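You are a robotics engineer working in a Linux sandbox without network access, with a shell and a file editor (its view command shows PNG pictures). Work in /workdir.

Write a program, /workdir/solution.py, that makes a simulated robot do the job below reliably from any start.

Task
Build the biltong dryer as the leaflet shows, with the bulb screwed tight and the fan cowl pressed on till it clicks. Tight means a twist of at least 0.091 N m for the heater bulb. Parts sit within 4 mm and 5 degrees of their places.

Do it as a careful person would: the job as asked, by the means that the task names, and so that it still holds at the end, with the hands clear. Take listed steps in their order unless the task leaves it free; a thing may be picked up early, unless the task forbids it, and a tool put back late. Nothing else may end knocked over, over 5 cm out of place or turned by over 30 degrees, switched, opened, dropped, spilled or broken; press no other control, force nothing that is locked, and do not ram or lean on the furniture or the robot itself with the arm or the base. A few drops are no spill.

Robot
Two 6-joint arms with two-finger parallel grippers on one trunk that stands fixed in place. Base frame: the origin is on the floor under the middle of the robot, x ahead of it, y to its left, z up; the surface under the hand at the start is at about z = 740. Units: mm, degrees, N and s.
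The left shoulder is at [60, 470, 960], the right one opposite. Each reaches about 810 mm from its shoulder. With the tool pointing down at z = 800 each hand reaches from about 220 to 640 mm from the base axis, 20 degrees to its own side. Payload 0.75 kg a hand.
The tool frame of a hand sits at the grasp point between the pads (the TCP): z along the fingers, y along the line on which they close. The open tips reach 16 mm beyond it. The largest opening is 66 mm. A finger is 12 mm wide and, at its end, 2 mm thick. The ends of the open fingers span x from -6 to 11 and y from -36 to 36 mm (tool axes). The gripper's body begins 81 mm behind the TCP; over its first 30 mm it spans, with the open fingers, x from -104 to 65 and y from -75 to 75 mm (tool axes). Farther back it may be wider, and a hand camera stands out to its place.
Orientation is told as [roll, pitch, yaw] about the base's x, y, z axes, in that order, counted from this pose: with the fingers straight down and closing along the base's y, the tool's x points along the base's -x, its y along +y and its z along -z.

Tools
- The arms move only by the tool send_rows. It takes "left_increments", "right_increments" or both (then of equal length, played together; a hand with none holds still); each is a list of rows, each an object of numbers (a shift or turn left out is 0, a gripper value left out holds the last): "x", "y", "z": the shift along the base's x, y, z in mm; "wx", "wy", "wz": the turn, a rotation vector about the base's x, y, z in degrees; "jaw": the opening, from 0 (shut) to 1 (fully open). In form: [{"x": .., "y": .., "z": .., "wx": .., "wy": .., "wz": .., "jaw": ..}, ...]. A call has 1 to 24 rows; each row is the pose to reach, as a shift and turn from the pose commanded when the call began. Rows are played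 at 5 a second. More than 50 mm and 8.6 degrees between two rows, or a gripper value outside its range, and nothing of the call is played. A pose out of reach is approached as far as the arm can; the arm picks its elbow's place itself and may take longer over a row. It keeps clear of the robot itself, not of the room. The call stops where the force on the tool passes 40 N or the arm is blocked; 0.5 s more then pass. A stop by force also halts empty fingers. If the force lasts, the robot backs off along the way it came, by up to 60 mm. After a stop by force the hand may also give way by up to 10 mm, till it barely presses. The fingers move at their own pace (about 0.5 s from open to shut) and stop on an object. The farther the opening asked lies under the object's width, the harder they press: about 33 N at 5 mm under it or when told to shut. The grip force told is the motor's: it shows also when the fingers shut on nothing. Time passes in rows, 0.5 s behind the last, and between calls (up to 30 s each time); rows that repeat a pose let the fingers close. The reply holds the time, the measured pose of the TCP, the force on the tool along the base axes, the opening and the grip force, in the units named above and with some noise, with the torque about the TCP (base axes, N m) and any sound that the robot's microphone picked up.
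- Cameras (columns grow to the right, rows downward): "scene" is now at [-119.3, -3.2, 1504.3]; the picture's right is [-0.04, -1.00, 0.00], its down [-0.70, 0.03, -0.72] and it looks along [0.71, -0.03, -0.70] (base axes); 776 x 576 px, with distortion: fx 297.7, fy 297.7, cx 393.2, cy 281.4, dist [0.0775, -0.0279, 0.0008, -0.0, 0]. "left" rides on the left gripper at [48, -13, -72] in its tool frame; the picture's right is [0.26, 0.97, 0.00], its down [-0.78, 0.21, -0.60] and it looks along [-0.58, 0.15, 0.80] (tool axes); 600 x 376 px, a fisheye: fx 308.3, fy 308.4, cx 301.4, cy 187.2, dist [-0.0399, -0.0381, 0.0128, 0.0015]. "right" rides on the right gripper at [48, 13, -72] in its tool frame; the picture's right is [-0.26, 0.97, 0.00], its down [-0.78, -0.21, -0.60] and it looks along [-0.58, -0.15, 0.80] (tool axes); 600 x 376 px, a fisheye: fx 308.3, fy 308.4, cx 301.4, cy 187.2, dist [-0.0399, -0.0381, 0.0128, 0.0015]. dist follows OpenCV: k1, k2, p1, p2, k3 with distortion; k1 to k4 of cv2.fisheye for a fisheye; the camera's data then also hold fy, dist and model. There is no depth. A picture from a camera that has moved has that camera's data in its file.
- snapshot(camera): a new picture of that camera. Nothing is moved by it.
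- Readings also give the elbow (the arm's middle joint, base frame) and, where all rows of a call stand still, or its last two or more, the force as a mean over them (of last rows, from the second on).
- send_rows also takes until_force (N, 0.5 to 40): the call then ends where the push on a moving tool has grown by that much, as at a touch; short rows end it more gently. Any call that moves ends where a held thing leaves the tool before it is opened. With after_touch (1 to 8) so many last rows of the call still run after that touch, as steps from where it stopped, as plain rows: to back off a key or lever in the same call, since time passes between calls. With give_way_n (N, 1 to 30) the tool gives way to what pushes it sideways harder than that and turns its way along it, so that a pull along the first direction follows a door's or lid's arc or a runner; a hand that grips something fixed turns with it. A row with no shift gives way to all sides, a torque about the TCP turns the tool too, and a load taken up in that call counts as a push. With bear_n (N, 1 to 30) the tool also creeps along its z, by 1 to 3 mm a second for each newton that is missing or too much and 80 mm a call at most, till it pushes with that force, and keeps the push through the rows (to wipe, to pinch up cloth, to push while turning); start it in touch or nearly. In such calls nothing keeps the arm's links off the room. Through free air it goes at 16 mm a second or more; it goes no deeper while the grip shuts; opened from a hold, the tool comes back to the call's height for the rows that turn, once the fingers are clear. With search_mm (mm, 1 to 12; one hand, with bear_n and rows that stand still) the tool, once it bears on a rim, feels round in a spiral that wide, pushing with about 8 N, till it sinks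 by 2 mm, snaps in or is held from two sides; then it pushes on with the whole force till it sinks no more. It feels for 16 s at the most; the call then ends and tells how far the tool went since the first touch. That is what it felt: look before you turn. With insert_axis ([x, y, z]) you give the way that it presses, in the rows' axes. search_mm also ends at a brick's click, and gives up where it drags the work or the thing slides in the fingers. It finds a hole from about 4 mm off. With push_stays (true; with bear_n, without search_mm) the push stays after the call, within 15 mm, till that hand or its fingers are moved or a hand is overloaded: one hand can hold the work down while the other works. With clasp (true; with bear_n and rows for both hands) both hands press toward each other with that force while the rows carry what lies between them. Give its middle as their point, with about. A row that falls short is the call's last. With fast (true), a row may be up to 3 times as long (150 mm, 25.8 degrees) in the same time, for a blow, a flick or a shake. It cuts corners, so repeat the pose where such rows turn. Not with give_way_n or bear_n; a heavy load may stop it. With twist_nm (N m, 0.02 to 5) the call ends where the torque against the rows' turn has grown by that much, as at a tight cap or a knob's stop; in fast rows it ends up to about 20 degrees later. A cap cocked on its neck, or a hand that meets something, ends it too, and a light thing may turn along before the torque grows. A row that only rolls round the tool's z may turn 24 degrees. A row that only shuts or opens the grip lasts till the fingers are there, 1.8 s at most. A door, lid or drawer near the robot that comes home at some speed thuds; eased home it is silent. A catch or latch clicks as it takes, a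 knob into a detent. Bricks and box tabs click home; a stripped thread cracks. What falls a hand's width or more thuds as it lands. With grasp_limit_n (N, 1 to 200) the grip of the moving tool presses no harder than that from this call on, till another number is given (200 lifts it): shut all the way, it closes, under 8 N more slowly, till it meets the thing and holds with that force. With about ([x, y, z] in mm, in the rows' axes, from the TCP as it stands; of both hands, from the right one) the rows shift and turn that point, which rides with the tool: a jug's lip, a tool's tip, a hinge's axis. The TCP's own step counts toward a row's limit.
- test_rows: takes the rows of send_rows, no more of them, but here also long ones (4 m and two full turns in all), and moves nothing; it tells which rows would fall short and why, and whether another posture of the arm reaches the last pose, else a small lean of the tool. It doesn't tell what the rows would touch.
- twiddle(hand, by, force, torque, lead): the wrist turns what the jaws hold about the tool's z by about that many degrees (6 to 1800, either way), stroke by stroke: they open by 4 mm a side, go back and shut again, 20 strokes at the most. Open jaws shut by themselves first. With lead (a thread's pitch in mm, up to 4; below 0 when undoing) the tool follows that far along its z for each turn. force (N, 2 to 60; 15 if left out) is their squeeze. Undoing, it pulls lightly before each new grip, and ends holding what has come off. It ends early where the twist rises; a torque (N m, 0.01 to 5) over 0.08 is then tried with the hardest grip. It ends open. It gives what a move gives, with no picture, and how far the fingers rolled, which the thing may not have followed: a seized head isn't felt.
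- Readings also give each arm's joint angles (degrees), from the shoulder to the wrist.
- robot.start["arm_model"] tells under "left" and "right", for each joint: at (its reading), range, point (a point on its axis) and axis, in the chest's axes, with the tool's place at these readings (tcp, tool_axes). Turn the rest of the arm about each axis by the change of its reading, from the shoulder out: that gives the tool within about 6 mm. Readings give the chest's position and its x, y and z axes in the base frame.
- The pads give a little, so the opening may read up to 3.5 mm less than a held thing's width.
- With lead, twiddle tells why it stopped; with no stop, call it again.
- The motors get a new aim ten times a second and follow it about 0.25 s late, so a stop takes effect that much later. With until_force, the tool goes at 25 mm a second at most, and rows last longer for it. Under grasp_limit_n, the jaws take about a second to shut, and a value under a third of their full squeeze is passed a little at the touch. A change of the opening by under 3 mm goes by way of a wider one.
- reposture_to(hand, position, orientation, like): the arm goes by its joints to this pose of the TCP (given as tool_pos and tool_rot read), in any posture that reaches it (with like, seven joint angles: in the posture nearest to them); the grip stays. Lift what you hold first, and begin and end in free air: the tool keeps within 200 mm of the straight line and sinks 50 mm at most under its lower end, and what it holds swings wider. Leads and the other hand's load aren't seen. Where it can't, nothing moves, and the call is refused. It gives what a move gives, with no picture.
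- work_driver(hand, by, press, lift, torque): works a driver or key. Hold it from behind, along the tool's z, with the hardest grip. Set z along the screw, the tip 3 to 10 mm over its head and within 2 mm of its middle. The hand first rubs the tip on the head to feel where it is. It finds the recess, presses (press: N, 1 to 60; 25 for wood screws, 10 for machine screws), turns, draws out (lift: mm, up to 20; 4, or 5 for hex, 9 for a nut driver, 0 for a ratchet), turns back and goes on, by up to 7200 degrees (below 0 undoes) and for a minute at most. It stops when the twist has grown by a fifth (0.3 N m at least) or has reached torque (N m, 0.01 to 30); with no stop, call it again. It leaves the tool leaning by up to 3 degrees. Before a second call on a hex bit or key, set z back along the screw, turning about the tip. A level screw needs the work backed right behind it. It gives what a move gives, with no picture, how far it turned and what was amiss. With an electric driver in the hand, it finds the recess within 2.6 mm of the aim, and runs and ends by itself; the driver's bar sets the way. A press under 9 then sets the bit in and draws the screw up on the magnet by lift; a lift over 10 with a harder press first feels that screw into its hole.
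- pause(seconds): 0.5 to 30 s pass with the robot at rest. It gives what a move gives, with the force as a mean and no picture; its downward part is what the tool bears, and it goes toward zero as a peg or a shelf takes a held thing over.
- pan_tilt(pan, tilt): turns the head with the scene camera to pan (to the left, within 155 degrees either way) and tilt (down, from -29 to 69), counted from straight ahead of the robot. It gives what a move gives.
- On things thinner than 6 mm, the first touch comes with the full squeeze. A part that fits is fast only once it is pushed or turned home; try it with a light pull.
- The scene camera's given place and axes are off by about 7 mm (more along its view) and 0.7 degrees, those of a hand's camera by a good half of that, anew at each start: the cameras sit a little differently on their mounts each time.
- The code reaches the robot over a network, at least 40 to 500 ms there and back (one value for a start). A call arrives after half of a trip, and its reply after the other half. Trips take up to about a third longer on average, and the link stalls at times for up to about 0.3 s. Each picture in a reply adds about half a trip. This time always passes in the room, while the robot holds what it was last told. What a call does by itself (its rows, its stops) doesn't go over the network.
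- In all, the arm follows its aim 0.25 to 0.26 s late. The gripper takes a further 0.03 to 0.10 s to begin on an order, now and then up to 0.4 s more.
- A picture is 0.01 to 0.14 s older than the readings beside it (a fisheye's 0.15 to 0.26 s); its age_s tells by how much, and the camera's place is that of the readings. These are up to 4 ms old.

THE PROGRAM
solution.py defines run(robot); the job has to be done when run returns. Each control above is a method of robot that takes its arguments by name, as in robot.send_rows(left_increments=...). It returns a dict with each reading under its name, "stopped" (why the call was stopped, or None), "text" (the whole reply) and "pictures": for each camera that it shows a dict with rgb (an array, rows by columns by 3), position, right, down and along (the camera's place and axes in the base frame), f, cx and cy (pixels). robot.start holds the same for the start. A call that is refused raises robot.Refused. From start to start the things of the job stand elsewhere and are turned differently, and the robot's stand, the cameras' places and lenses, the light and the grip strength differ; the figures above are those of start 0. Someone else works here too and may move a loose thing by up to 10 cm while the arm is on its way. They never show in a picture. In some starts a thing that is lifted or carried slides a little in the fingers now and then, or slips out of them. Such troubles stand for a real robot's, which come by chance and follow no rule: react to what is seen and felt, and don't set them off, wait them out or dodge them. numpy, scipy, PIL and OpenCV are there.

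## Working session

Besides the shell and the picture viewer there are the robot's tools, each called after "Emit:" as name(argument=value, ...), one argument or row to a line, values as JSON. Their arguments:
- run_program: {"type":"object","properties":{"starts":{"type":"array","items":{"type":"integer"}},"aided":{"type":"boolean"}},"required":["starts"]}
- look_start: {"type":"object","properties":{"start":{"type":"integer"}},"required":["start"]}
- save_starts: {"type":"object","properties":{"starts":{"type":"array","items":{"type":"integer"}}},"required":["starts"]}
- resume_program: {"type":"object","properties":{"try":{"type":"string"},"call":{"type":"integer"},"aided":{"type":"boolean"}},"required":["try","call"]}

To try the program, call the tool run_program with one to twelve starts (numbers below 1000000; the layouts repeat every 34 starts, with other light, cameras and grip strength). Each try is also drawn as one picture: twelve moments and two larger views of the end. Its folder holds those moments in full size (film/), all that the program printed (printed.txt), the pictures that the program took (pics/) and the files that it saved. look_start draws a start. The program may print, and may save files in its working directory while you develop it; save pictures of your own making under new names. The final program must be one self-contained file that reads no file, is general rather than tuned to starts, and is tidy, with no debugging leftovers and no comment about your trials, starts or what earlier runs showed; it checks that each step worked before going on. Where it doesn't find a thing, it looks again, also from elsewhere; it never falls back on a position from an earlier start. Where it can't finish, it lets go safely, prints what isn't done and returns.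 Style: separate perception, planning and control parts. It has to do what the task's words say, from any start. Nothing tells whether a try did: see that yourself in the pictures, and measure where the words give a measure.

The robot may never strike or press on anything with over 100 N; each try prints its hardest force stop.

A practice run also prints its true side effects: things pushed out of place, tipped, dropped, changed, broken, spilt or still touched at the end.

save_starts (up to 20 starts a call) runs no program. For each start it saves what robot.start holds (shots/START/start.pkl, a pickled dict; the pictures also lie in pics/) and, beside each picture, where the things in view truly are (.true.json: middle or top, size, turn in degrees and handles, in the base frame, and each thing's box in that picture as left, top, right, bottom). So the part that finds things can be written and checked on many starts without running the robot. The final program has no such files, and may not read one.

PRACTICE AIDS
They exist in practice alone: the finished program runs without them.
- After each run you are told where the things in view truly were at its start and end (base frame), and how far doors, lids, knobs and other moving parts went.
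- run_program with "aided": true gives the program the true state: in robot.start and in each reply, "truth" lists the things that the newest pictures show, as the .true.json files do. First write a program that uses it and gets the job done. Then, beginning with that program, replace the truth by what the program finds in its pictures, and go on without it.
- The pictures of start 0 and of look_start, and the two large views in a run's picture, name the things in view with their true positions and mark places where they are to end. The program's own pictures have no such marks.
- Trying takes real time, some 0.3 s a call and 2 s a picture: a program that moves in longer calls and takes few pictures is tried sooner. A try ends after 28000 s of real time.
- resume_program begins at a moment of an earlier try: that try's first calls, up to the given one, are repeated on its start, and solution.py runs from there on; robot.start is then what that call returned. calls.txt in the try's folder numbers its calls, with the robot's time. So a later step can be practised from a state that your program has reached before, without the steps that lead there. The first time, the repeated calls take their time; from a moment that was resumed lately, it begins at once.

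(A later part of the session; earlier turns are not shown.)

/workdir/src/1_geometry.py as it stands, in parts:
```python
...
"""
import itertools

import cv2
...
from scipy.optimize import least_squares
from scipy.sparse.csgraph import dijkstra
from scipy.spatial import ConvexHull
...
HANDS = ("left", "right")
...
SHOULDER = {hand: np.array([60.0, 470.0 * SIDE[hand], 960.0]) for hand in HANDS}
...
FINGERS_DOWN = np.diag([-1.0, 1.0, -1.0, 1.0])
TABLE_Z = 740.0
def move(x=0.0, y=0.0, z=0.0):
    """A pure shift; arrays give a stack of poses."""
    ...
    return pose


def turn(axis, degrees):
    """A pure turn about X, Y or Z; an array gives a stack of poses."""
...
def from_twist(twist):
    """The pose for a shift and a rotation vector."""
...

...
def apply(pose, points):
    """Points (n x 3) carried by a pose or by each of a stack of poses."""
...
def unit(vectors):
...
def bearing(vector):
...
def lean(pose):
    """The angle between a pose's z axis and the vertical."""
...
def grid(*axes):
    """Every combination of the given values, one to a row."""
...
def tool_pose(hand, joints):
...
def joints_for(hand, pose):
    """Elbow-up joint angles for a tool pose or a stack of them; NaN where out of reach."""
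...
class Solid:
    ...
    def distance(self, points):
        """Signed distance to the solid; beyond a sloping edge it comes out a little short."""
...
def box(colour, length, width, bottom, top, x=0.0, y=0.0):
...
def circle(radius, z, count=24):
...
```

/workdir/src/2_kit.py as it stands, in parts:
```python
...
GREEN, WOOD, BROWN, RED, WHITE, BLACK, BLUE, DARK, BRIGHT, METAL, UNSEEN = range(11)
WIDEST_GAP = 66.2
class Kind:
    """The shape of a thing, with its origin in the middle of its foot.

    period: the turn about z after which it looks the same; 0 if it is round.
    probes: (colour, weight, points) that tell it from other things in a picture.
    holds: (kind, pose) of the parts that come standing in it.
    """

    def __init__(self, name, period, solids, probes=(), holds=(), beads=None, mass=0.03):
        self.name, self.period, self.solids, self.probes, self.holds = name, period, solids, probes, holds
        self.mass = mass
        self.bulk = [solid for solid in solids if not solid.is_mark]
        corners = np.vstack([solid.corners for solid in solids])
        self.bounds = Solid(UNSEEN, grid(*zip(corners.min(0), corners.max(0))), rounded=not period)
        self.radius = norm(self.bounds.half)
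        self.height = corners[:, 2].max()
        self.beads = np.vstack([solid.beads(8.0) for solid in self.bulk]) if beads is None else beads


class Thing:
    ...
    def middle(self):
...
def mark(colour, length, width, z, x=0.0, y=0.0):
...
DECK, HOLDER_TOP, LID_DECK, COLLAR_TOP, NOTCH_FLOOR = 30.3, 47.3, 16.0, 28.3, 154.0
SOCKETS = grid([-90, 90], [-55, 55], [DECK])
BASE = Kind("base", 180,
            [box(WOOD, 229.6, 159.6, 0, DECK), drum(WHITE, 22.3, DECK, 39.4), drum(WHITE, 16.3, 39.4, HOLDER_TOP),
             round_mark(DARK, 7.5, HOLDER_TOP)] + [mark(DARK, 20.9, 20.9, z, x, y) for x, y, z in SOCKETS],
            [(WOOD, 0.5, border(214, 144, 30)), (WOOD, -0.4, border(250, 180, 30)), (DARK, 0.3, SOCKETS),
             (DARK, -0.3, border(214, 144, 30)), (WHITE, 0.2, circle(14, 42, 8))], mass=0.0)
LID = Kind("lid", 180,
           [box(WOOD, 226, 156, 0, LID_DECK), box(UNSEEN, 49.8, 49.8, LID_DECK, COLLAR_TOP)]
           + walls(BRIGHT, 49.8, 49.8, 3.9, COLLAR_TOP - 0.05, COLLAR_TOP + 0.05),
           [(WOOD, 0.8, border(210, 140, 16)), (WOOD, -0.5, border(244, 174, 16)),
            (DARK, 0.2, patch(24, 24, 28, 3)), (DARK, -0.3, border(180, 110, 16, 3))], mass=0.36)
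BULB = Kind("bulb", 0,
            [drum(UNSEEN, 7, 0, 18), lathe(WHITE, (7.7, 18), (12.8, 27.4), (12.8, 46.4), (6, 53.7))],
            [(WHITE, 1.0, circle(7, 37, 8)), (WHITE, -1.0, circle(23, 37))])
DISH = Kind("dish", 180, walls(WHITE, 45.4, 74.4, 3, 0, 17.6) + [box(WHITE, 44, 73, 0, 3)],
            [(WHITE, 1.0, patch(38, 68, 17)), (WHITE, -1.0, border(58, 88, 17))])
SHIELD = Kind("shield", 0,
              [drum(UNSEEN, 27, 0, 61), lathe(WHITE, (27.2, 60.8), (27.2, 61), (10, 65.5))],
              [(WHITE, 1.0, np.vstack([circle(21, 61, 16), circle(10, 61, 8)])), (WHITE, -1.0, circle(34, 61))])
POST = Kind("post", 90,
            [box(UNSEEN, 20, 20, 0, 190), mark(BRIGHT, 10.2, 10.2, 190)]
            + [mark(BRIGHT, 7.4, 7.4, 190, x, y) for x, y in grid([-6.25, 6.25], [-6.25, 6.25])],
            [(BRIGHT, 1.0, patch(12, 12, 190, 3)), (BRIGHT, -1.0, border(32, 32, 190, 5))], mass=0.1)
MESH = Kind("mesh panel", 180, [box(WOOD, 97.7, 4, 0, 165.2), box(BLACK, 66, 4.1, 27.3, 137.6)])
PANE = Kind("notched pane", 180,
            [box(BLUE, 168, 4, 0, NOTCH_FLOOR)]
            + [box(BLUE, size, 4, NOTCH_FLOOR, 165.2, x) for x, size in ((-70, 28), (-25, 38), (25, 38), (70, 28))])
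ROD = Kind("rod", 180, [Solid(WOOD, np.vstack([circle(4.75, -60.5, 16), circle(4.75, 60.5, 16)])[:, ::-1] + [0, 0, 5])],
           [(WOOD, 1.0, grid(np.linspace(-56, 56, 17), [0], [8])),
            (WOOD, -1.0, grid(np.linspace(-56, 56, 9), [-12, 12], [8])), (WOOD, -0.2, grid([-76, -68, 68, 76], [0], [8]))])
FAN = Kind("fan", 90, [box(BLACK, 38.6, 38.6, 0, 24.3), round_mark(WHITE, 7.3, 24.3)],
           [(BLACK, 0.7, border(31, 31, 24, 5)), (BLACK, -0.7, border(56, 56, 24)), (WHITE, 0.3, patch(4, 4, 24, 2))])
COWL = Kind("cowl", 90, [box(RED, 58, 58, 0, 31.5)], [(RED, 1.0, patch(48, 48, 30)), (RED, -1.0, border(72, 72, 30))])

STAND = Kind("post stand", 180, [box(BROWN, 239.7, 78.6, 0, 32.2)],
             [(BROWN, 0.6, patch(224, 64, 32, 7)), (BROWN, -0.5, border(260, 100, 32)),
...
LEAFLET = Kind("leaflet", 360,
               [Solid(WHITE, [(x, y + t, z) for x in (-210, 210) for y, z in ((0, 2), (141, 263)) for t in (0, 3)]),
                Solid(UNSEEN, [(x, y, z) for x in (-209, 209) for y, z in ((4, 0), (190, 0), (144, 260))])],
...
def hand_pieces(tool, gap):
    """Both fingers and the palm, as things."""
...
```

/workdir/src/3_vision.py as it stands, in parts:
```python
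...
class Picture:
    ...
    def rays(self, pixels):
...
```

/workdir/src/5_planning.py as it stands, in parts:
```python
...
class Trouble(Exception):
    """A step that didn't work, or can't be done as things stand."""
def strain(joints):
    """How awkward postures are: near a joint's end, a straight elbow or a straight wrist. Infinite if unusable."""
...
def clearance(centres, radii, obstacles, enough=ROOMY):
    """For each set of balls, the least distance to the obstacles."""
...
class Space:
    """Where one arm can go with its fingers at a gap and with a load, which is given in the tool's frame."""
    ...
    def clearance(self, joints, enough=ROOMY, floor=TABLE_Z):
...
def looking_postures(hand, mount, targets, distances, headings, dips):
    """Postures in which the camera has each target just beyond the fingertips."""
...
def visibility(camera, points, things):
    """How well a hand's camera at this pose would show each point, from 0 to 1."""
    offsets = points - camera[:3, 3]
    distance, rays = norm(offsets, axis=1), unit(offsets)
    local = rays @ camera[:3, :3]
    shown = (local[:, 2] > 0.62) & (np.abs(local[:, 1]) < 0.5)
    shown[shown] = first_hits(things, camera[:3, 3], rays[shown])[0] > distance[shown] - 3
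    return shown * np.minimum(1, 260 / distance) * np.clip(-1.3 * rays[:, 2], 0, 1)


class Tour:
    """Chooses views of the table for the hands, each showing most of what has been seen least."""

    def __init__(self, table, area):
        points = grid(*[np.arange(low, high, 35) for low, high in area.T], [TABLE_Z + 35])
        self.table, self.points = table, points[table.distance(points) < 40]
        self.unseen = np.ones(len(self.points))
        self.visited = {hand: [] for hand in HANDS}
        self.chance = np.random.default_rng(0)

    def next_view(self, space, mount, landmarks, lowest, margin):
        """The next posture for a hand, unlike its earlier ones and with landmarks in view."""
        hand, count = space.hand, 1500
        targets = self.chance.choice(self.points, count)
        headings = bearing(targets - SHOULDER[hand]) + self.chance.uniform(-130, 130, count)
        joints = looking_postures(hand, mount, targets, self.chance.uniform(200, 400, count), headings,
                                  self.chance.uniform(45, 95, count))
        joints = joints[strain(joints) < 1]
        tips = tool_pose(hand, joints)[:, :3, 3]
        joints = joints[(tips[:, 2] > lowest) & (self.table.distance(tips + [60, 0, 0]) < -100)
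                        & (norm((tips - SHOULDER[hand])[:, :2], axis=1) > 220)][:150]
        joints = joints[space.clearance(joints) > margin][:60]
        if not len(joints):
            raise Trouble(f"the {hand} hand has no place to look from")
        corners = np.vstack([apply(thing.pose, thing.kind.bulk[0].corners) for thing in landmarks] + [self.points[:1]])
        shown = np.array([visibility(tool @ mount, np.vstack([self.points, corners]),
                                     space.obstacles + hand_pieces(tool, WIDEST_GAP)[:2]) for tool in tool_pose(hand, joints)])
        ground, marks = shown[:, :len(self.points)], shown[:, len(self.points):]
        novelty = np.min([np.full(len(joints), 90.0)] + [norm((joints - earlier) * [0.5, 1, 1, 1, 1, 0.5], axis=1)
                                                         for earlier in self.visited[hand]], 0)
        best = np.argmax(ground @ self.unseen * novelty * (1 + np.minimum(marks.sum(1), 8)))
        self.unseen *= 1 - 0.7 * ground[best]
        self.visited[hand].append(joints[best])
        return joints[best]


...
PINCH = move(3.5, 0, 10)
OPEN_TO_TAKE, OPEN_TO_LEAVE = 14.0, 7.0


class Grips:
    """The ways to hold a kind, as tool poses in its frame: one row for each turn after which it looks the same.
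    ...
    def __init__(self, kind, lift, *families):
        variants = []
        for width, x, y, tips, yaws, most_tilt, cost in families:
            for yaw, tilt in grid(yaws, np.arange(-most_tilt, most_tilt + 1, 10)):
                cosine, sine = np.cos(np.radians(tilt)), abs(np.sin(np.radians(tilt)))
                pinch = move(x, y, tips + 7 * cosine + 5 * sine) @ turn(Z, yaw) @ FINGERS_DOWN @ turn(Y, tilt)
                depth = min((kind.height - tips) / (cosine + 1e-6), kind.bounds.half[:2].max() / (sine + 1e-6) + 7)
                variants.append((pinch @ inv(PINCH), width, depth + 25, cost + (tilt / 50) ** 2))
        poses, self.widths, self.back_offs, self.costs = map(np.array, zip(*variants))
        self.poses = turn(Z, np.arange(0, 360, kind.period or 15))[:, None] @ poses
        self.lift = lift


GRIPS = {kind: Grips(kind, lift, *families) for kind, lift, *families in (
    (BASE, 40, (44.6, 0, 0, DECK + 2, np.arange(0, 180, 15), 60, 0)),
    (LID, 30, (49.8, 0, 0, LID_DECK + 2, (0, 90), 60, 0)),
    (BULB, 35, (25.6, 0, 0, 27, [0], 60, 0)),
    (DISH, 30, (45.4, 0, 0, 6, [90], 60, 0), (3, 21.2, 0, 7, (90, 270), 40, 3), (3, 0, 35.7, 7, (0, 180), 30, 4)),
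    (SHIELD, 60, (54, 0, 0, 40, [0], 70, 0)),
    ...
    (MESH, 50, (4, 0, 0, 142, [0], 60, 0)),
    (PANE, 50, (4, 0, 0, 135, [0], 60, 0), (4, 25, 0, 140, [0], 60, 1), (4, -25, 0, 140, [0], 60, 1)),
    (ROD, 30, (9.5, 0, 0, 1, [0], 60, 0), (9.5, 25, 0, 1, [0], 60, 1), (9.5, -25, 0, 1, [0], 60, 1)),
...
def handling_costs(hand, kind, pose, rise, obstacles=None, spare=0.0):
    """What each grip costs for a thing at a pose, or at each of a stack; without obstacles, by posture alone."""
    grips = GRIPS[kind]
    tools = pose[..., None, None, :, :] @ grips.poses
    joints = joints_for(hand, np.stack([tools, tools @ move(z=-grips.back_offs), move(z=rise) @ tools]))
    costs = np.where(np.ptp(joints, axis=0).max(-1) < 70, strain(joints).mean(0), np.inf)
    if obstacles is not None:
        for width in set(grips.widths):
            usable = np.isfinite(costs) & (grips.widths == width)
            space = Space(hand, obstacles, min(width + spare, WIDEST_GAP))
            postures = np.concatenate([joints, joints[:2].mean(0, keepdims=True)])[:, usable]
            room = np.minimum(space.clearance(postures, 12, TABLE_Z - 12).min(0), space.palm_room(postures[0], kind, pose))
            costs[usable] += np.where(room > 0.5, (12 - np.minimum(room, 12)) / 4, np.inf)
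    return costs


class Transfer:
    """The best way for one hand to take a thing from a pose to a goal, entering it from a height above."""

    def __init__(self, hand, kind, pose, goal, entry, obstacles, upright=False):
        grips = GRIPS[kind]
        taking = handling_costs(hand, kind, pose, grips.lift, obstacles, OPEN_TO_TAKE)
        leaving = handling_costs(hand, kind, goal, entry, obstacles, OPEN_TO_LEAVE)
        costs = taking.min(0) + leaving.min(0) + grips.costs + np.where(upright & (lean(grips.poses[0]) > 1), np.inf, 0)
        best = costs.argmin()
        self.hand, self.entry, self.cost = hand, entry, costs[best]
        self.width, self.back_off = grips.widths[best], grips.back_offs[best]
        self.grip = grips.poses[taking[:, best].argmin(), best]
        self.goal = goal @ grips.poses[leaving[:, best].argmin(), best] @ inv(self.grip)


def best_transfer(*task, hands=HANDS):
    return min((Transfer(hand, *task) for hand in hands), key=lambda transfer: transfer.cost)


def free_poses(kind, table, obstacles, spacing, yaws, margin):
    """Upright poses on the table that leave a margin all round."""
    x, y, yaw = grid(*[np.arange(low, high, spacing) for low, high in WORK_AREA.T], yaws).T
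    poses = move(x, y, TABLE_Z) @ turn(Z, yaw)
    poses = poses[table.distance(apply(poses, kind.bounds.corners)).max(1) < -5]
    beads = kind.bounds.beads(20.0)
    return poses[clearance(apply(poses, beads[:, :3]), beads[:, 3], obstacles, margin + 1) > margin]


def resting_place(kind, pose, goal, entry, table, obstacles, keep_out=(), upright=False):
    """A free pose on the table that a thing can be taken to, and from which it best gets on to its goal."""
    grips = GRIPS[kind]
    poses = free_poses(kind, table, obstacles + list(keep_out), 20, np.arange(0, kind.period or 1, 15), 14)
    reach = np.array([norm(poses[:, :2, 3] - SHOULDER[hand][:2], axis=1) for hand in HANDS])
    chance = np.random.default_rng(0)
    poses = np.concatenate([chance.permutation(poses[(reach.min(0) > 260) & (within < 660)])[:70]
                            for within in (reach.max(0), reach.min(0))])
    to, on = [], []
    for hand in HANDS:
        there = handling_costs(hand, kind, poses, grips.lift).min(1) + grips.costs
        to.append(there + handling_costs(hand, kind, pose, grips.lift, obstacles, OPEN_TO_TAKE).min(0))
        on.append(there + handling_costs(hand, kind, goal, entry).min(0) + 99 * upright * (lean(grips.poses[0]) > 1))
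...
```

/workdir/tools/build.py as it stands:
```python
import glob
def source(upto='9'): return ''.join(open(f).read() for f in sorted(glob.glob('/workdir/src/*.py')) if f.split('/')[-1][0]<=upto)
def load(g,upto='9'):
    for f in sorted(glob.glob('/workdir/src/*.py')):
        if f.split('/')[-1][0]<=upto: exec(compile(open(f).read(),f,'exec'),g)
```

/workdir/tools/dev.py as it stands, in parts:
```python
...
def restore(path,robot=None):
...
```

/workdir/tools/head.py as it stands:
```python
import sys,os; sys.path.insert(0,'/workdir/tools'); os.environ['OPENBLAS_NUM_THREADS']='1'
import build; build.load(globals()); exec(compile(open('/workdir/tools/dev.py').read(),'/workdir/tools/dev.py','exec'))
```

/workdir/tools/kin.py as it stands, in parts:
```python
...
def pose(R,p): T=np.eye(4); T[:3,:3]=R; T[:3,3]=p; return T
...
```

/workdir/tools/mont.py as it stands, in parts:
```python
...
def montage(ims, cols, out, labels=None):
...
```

View /workdir/view/a.png

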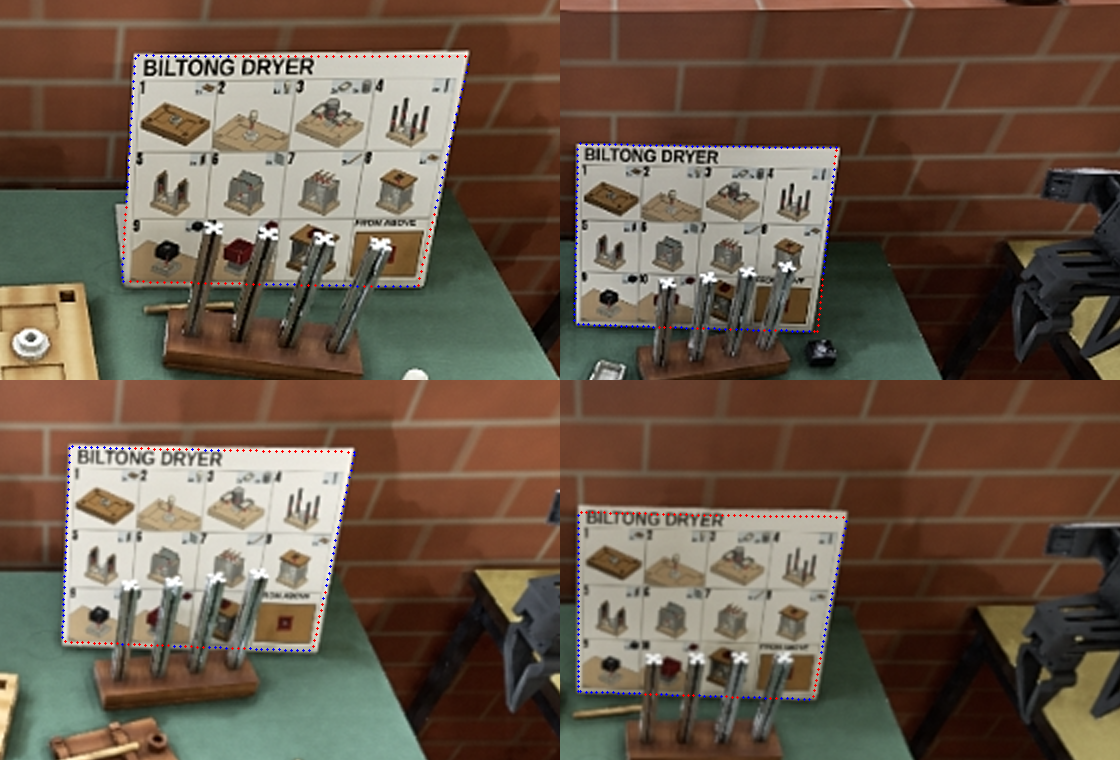

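```bash
cd /workdir && python - <<'E'
s=open('src/2_kit.py').read()
s=s.replace("((0, 2), (141, 263))","((0, 2), (143, 266))")
s=s.replace('''            [box(UNSEEN, 20, 20, 0, 190), mark(BRIGHT, 10.2, 10.2, 190)]
''','''            [box(METAL, 20, 20, 0, 190), mark(BRIGHT, 10.2, 10.2, 190)]
            + [slot for s in (-10, 10) for slot in (box(DARK, 5, 0.1, 0, 190, y=s), box(DARK, 0.1, 5, 0, 190, x=s))]
''')
s=s.replace("circle(14, 42, 8))], mass=0.0)","circle(14, 42, 8))], mass=0.25)")
s=s.replace('''    holds: (kind, pose) of the parts that come standing in it.
''','''    holds: (kind, pose) of the parts that come standing in it.
    mass: what the hand bears of it, in kg.
''')
s=s.replace('''STAND = Kind("post stand"''','''# The leaflet's steps in their order, with each part's place on the base.
PLACES = {
    BULB: [move(z=40)],
    DISH: [move(x, 0, DECK - 4) for x in (-54, 54)],
    SHIELD: [move(z=DECK)],
    POST: [move(x, y, 8) for x, y, _ in SOCKETS],
    MESH: [move(x, 0, DECK) @ turn(Z, 90) for x in (-90, 90)],
    PANE: [move(0, y, DECK) for y in (-55, 55)],
    ROD: [move(x, 0, DECK + NOTCH_FLOOR) @ turn(Z, 90) for x in (-50, 0, 50)],
    LID: [move(z=190)],
    FAN: [move(z=190 + LID_DECK)],
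    COWL: [move(z=190 + LID_DECK)],
}

STAND = Kind("post stand"''')
open('src/2_kit.py','w').write(s)

s=open('src/5_planning.py').read()
s=s.replace('''    return shown * np.minimum(1, 260 / distance) * np.clip(-1.3 * rays[:, 2], 0, 1)
''','''    return shown * np.minimum(1, 260 / distance)


def watching_posture(space, mount, part, landmarks, facing):
    """A posture from which a hand sees a part and the landmarks well, looking roughly along or against facing."""
    chance, count = np.random.default_rng(0), 3000
    foot = part.pose[:3, 3]
    targets = foot + chance.uniform(-50, 70, (count, 1)) * [0, 0, 1]
    headings = bearing(foot - SHOULDER[space.hand]) + chance.uniform(-110, 110, count)
    joints = looking_postures(space.hand, mount, targets, chance.uniform(160, 380, count), headings,
                              chance.uniform(15, 65, count))
    joints = joints[strain(joints) < 1][:500]
    joints = joints[space.clearance(joints) > 35][:70]
    if not len(joints):
        raise Trouble(f"the {space.hand} hand has no place to watch from")
    own = apply(part.pose, part.kind.bounds.corners * [1.1, 1.1, 0.7])
    marks = np.vstack([apply(thing.pose, thing.kind.bulk[0].corners) for thing in landmarks])

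    def worth(posture):
        tool = tool_pose(space.hand, posture)
        shown = visibility(tool @ mount, np.vstack([own, marks]), space.obstacles + hand_pieces(tool, WIDEST_GAP)[:2])
        squareness = abs(unit((foot - (tool @ mount)[:3, 3]) * [1, 1, 0]) @ facing)
        return shown[:len(own)].mean() * (0.15 + shown[len(own):].mean()) * (0.6 + min(squareness, 0.8))

    return max(joints, key=worth)
''')
s=s.replace('''        ground, marks = shown[:, :len(self.points)], shown[:, len(self.points):]
''','''        steepness = np.clip(1.3 * unit((tool_pose(hand, joints) @ mount)[:, None, :3, 3] - self.points)[..., 2], 0, 1)
        ground, marks = shown[:, :len(self.points)] * steepness, shown[:, len(self.points):]
''')
s=s.replace("(PANE, 50, (4, 0, 0, 135, [0], 60, 0), (4, 25, 0, 140, [0], 60, 1), (4, -25, 0, 140, [0], 60, 1)),",
 "(PANE, 50, *[(4, x, 0, 138, [0], 60 + abs(x) // 25 * 10, (x / 25) ** 2) for x in (-50, -25, 0, 25, 50)]),")
s=s.replace('''    costs = np.where(np.ptp(joints, axis=0).max(-1) < 70, strain(joints).mean(0), np.inf)
''','''    costs = np.where((np.ptp(joints, axis=0).max(-1) < 70) & (np.abs(tools[..., 2, 1]) < 0.3), strain(joints).mean(0), np.inf)
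''')
a=s.index('class Transfer:')
s=s[:a]+'''class Transfer:
    """The best way for one hand to take a thing from a pose to a goal, entering it from a height above."""

    def __init__(self, hand, kind, pose, goal, height, obstacles):
        grips = GRIPS[kind]
        taking = handling_costs(hand, kind, pose, grips.lift, obstacles, OPEN_TO_TAKE)
        leaving = handling_costs(hand, kind, goal, height, obstacles, OPEN_TO_LEAVE)
        costs = taking.min(0) + leaving.min(0) + grips.costs
        best = costs.argmin()
        self.cost, self.grip = costs[best], grips.choose(hand, taking[:, best].argmin(), best)
        self.goal = goal @ grips.poses[leaving[:, best].argmin(), best] @ inv(self.grip.pose)


def best_transfer(*task):
    return min((Transfer(hand, *task) for hand in HANDS), key=lambda transfer: transfer.cost)


def floor_gaps(kind, poses, things):
    """For each thing and each pose of a kind, how far their footprints are apart."""
    gaps = np.empty((len(things), len(poses)), np.float32)
    own = poses[:, :2, :2]
    for gap, thing in zip(gaps, things):
        sides = thing.pose[:2, :3] * thing.kind.bounds.half
        heading = turn(Z, bearing(max(sides.T, key=norm)))[:2, :2]
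        axes = np.concatenate([own, np.broadcast_to(heading, own.shape)], 2)
        apart = np.abs(np.einsum("ni,nij->nj", thing.middle[:2] - poses[:, :2, 3], axes))
        gap[:] = (apart - kind.bounds.half[:2] @ np.abs(own.transpose(0, 2, 1) @ axes) - np.abs(sides.T @ axes).sum(1)).max(1)
    return gaps


def edge_gaps(kind, poses, table):
    return -table.distance(apply(poses, kind.bounds.corners[::2])).max(1)


def resting_place(kind, pose, goal, table, obstacles, keep_out):
    """A transfer to a free pose on the table from which a thing best gets on to its goal."""
    grips = GRIPS[kind]
    x, y, yaw = grid(*[np.arange(low, high, 20) for low, high in WORK_AREA.T], np.arange(0, kind.period or 1, 15)).T
    poses = move(x, y, TABLE_Z) @ turn(Z, yaw)
    room = np.minimum(floor_gaps(kind, poses, obstacles + keep_out).min(0), edge_gaps(kind, poses, table))
    reach = np.array([norm(poses[:, :2, 3] - SHOULDER[hand][:2], axis=1) for hand in HANDS])
    chance = np.random.default_rng(0)
    some = np.concatenate([chance.permutation(np.flatnonzero((room > 12) & (reach.min(0) > 240) & (within < 660)))[:70]
                           for within in (reach.max(0), reach.min(0))])
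    poses, to, on = poses[some], [], []
    for hand in HANDS:
        there = handling_costs(hand, kind, poses, grips.lift).min(1) + grips.costs
        to.append(there + handling_costs(hand, kind, pose, grips.lift, obstacles, OPEN_TO_TAKE).min(0))
        on.append(there + handling_costs(hand, kind, goal, ENTRIES[kind].height).min(0))
    later = np.minimum(np.min(on, (0, 2)), 30) - np.minimum(room[some], 60) / 20
    order = np.argsort(np.min(to, (0, 2)) + later)
    for batch in np.array_split(order[:30], 5):
        choices = [(best_transfer(kind, pose, poses[i], grips.lift, obstacles), later[i]) for i in batch]
        if any(np.isfinite(transfer.cost) for transfer, _ in choices):
            return min(choices, key=lambda choice: choice[0].cost + choice[1])[0]
    raise Trouble(f"the {kind.name} can't be taken anywhere")


def allotment(parts, goals):
    """Which of like parts goes to which goal, and what that costs, for each row of goals."""
    kind = parts[0].kind
    grips, costs = GRIPS[kind], 60.0
    for hand in HANDS:
        taking = handling_costs(hand, kind, np.array([part.pose for part in parts]), grips.lift).min(-2)
        leaving = handling_costs(hand, kind, goals, ENTRIES[kind].height).min(-2) + grips.costs
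        direct = (leaving[..., None, :] + taking).min(-1)
        costs = np.minimum(costs, np.minimum(direct, leaving.min(-1, keepdims=True) + (3 if kind in STEADY else 40)))
    orders = np.array(list(itertools.permutations(range(len(parts)), goals.shape[-3])))
    totals = costs[..., np.arange(goals.shape[-3]), orders].sum(-1)
    return orders[totals.argmin(-1)], totals.min(-1)


def screwing_postures(hand, bulb):
    """Postures with the tool on the axis of a bulb, or of each of a stack, and the wrist's last joint at its middle."""
    return joints_for(hand, bulb @ move(z=40) @ FINGERS_DOWN) * [1, 1, 1, 1, 1, 0]


def building_costs(bases, things):
    """How awkward the whole build is with the base at each pose."""
    costs = 2 * np.minimum(50, np.min([strain(screwing_postures(hand, bases @ PLACES[BULB][0])) for hand in HANDS], 0))
    for kind in (POST, MESH, PANE, ROD, LID, FAN):
        parts = [thing for thing in things if thing.kind is kind]
        if parts:
            costs += np.concatenate([allotment(parts, batch[:, None] @ PLACES[kind][:len(parts)])[1]
                                     for batch in np.array_split(bases, 1 + len(bases) // 60)])
    return costs


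def cheapest_ways(tolls, start):
    """Costs and predecessors of the cheapest ways through a 3-D grid whose last axis is a ring."""
    index = np.arange(tolls.size).reshape(tolls.shape)
    free = np.flatnonzero(np.isfinite(tolls))
    steps = grid(*[(-1, 0, 1)] * 3)[:13].astype(int)
    ends = np.array([np.roll(index, step, (0, 1, 2)).flat[free] for step in steps])
    costs = norm(steps, axis=1)[:, None] * (tolls.flat[free] + tolls.flat[ends]) / 2
    usable = np.isfinite(costs)
    graph = csr_matrix((costs[usable], (np.broadcast_to(free, ends.shape)[usable], ends[usable])), (tolls.size,) * 2)
    return dijkstra(graph, directed=False, indices=start, return_predecessors=True)


def base_route(base, things, table):
    """The poses through which to slide the base to where both hands build best, and the things in its way."""
    offsets = np.arange(-70, 70) * 10.0
    xs, ys = (at + offsets[np.abs(at + offsets - middle) < span] for at, middle, span in zip(base.middle, (500, 150), (300, 400)))
    x, y, yaw = grid(xs, ys, bearing(base.pose[:3, 0]) + np.arange(0, 180, 5)).T
    poses = move(x, y, base.pose[2, 3]) @ turn(Z, yaw)
    start = np.argmin(np.hypot(x - base.middle[0], y - base.middle[1]))
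    loose = [thing for thing in things if thing.kind in STEADY]
    fixed = [thing for thing in things if thing not in loose + [base]]
    fixed_gaps, loose_gaps = floor_gaps(BASE, poses, fixed), floor_gaps(BASE, poses, loose)
    room = np.minimum(fixed_gaps.min(0), edge_gaps(BASE, poses, table) + 20)
    touched = loose_gaps < np.clip(loose_gaps[:, [start]] - 1, 0, 9)
    efforts = np.array([6.0 if thing.kind is LID else 2.5 for thing in loose])
    tolls = np.where(room > min(5, room[start] - 1), 0.05 + 0.02 * np.maximum(0, 15 - room) + 0.1 * efforts @ touched, np.inf)
    tolls = tolls.reshape(len(xs), len(ys), -1)
    tolls[[0, -1]] = tolls[:, [0, -1]] = np.inf
    lengths, before = cheapest_ways(tolls, start)
    reach = np.max([np.hypot(x - at[0], y - at[1]) for at in SHOULDER.values()], 0)
    ends = np.flatnonzero(np.isfinite(lengths) & (room > 12))
    ends = np.r_[start, np.random.default_rng(0).permutation(ends[np.argsort(reach[ends])][:9000])[:500]]
    tall = [thing.middle[2] + thing.kind.bounds.half[2] > TABLE_Z + 80 for thing in fixed]
    costs = building_costs(poses[ends], things) + np.maximum(0, 50 - fixed_gaps[tall][:, ends].min(0)) / 10
    choices = []
    for end, cost in zip(ends, costs):
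        route = [end]
        while route[0] != start:
            route.insert(0, before[route[0]])
        in_way = touched[:, route].any(1)
        squeeze = np.maximum(0, min(12, room[start]) - room[route].min()) / 3
        choices.append((cost + efforts @ in_way + squeeze + 0.04 * len(route) + 2 * (end != start), route, in_way))
    _, route, in_way = min(choices, key=lambda choice: choice[0])
    return (move(x[route], y[route], base.pose[2, 3]) @ turn(Z, np.unwrap(yaw[route], period=180)),
            list(itertools.compress(loose, in_way)))


def sliding_grip(route, obstacles):
    """The grip on the base that takes it farthest along a route, and the number of poses that it gets through."""
    grips, choices = GRIPS[BASE], []
    for hand in HANDS:
        taking = handling_costs(hand, BASE, route[0], 0, obstacles, OPEN_TO_TAKE) + grips.costs
        joints = joints_for(hand, route[:, None, None] @ grips.poses)
        strains = np.where(np.abs(np.diff(joints, axis=0, prepend=joints[:1])).max(-1) < 30, strain(joints), np.inf)
        counts = np.isfinite(np.cumsum(strains, 0)).sum(0)
        costs = taking + np.nan_to_num(strains, posinf=0).mean(0) + 20 * (counts < len(route)) - counts
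        space = Space(hand, obstacles, grips.widths[0] + OPEN_TO_LEAVE)
        for i, j in zip(*np.unravel_index(np.argsort(costs, None)[:25], costs.shape)):
            if np.isfinite(costs[i, j]):
                count = np.cumprod(space.clearance(joints[:counts[i, j], i, j], 10) > 3).sum()
                choices.append((costs[i, j] + 20 * (count < counts[i, j]) + counts[i, j] - count, grips.choose(hand, i, j), count))
    if not choices:
        raise Trouble("no hand can take hold of the base")
    return min(choices, key=lambda choice: choice[0])[1:]


# ======================================================================================
# Planning: how each part goes in
# ======================================================================================

class Entry:
    """A part's way into its place. The arms are less exact than the fits, so most parts go in leaning:
    one corner dips in where there is room, is swept home, and then guides the rest.

    height: how far above its place the part is brought. rim: the height below which it is in.
    corner, slopes: the leading corner, and how steeply the part rises from it along x and y.
    stops, sweep, finish: points (x, y, z, share of the slopes) of that corner, counted outward and up from
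    its place. The arm settles at each stop, and finishes only if the part is in after the sweep.
    """

    def __init__(self, height, rim, stops, sweep, finish, corner=(0, 0), slopes=(0, 0)):
        self.height, self.rim, self.stops, self.sweep, self.finish = height, rim, stops, sweep, finish
        self.corner, self.slopes = np.array(corner), np.array(slopes)

    def lead(self, sides):
        return move(*self.corner * sides)

    def poses(self, points, sides):
        """The part's poses in its place's frame, when the corner on these sides of x and y leads."""
        tilt = np.r_[0, 0, 0, (self.slopes * sides)[::-1] * [-1, 1], 0]
        return np.array([move(*(self.corner + (x, y)) * sides, z) @ from_twist(share * tilt) @ inv(self.lead(sides))
                         for x, y, z, share in points])

    def best_sides(self, space, goal, hold):
        """The sides that can lead, easiest first."""
        choices = grid([-1, 1], [-1, 1])
        joints = joints_for(space.hand, goal @ [self.poses(self.stops + self.sweep, sides) for sides in choices] @ inv(hold))
        costs = strain(joints).max(1) - space.clearance(np.nan_to_num(joints), 25).min(1) / 4
        if not np.isfinite(costs).any():
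            raise Trouble(f"the {space.hand} arm doesn't reach the place")
        return [choices[i] for i in np.argsort(costs) if costs[i] < costs.min() + 2]


def straight_entry(height, rim):
    return Entry(height, rim, [(0, 0, rim + 8, 0), (0, 0, rim + 2, 0)], [], [(0, 0, -3, 0)])


def panel_entry(half_length, slope):
    """The posts rock at a touch. Each is pushed back by an edge, and falls onto it as that slides past the slot."""
    def shake(z, share):
        return [(0, y, z, share) for y in (0, 3.5, -3.5, 2, 0)]

    return Entry(185, 167.7, [(-10, 0, 176, 1), (-10, 0, 160, 1)],
                 shake(160, 1) + [(7.5, 0, 160, 1), (7.5, 0, 157, 0)] + shake(152, 0),
                 [(0, 0, 10, 0), (0, 0, -4, 0)], (half_length, 0), (slope, 0))


ENTRIES = {
    BULB: straight_entry(35, 7.3),
    DISH: straight_entry(28, 4),
    SHIELD: straight_entry(72, 9),
    POST: Entry(40, 22.3, [(-5, -5, 29, 1), (-5, -5, 20.3, 1)], [(5, 5, 18, 1), (8, 8, 9, 0.5)],
                [(1, 1, 4, 0), (0, 0, -4, 0)], (10, 10), (11.5, 11.5)),
    MESH: panel_entry(49, 10),
    PANE: panel_entry(84, 6),
    ROD: straight_entry(30, 8),
    LID: Entry(30, 8, [(5, 5, 17, 1), (5, 5, 3.5, 1)], [(-3, -3, 3, 1), (-2.5, -2.5, 0, 0)], [(0, 0, -3, 0)], (100, 65), (3, 4.5)),
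    FAN: Entry(32, 12.3, [(-3, -3, 19, 1), (-3, -3, 10, 1)], [(3, 3, 7, 1), (2, 2, 3, 0)], [(0, 0, -2, 0)], (20, 20), (8, 8)),
    COWL: Entry(45, 12.3, [(2, 2, 29, 1), (2, 2, 10, 1)], [(-3, -3, 8, 1), (-2, -2, 3, 0)], [(0, 0, -3, 0)], (25, 25), (6, 6)),
}
'''
s=s.replace('''OPEN_TO_TAKE, OPEN_TO_LEAVE = 14.0, 7.0
''','''OPEN_TO_TAKE, OPEN_TO_LEAVE = 14.0, 7.0
STEADY = (BULB, DISH, SHIELD, ROD, LID, FAN, COWL)  # the kinds that can be set down on the bare table
Grip = collections.namedtuple("Grip", "hand pose width back_off")
''')
s=s.replace('''        self.lift = lift

''','''        self.lift = lift

    def choose(self, hand, row, variant):
        return Grip(hand, self.poses[row, variant], self.widths[variant], self.back_offs[variant])

''')
open('src/5_planning.py','w').write(s)
s=open('src/1_geometry.py').read()
s=s.replace("import itertools\n","import collections\nimport itertools\n").replace("from scipy.sparse.csgraph","from scipy.sparse import csr_matrix\nfrom scipy.sparse.csgraph")
open('src/1_geometry.py','w').write(s)
E
cat > tools/plancheck.py <<'E'
exec(open('/workdir/tools/head.py').read()); import glob
ims=[]
def rect(im,k,pose,c,w=1):
    P=apply(pose,k.bounds.corners); u=np.c_[(650-P[:,1])*.3,(800-P[:,0])*.3]; cv2.polylines(im,[cv2.convexHull(np.int32(u*16))],True,c,w,cv2.LINE_AA,4)
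for d in sys.argv[1:]:
    ck=sorted(glob.glob(d+'/ck*.pkl'),key=lambda s:int(s.split('ck')[-1][:-4]))[0]; shop=restore('/workdir/'+ck); base,=shop.all(BASE)
    t=time.time(); route,way=base_route(base,shop.things,shop.table); t1=time.time()-t; e=route[-1]
    try: g,n=sliding_grip(route,[x for x in shop.things if x not in way+[base]]); gs='%s %d/%d tilt %d'%(g.hand,n,len(route),lean(g.pose))
    except Trouble as x: gs=str(x)
    print(d[9:],'%.1fs'%t1,e[:2,3].round(),round(bearing(e[:3,0])),'cost',building_costs(route[[0,-1]],shop.things).round(),np.array([allotment(shop.all(k),e@PLACES[k])[1] for k in (POST,MESH,PANE,ROD,LID)]).round(),[w.kind.name for w in way],gs)
    im=np.full((210,380,3),255,np.uint8)
    for p in route[::3]: rect(im,BASE,p,(230,200,200))
    for x in shop.things: rect(im,x.kind,x.pose,(0,0,255) if x in way else (0,0,0))
    rect(im,BASE,e,(255,0,0),2); P=shop.table.corners; cv2.polylines(im,[cv2.convexHull(np.int32(np.c_[(650-P[:,1])*.3,(800-P[:,0])*.3]))],True,(0,160,0)); ims.append(im)
montage(ims,4,'view/a.png',[d[14:] for d in sys.argv[1:]])
E
STDOUT=1 python tools/plancheck.py runs/009* runs/025*
```

```text
start0 3.1s [394.  50.] 172 cost [200.  18.] [2. 2. 9. 4. 0.] ['cowl'] left 25/25 tilt 29
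start2 3.0s [458. 109.] 177 cost [377.  53.] [ 7.  2. 41.  2.  0.] ['cowl'] left 24/24 tilt 29
start6 2.9s [384.  62.] 92 cost [53.  9.] [4. 2. 1. 1. 0.] [] left 8/8 tilt 0
start7 3.1s [416.  96.] 170 cost [96. 15.] [7. 2. 1. 4. 0.] ['cowl', 'dish', 'bulb'] left 25/25 tilt 0
start1 3.2s [351. 140.] -156 cost [377.   8.] [4. 0. 1. 2. 0.] ['cowl', 'dish', 'rod'] left 36/36 tilt 29
start10 3.0s [373.  75.] 2 cost [164.   9.] [4. 1. 2. 2. 0.] [] left 16/16 tilt 10
start11 2.9s [352. 132.] -176 cost [62. 18.] [4. 0. 6. 7. 0.] ['cowl', 'dish'] left 22/22 tilt 0
start12 2.9s [372.  24.] 2 cost [159.  12.] [2. 1. 2. 6. 0.] ['cowl', 'dish'] right 23/23 tilt 29
start13 2.8s [407. 113.] 87 cost [280.  11.] [5. 1. 1. 3. 0.] ['rod'] left 18/18 tilt 10
start14 2.9s [341.  50.] 179 cost [54.  8.] [2. 1. 2. 4. 0.] ['cowl'] left 20/20 tilt 19
start15 3.0s [376.  76.] 170 cost [53.  8.] [3. 1. 1. 3. 0.] ['cowl'] left 18/18 tilt 0
start3 2.8s [379. -12.] -6 cost [271.  17.] [ 1.  2. 10.  2.  0.] ['bulb'] left 17/17 tilt 19
start4 2.6s [347.  69.] -6 cost [263.   7.] [2. 1. 1. 4. 0.] ['dish'] left 21/21 tilt 29
start5 2.7s [350.  61.] -179 cost [416.   5.] [3. 1. 1. 1. 0.] ['cowl', 'rod', 'rod'] left 38/38 tilt 29
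start8 2.8s [313.  75.] 88 cost [300.   7.] [2. 1. 1. 3. 0.] ['cowl', 'dish', 'rod'] left 29/29 tilt 19
start9 2.8s [398.  94.] -7 cost [301.  17.] [6. 1. 7. 2. 0.] ['cowl', 'dish', 'bulb'] left 34/34 tilt 19
```

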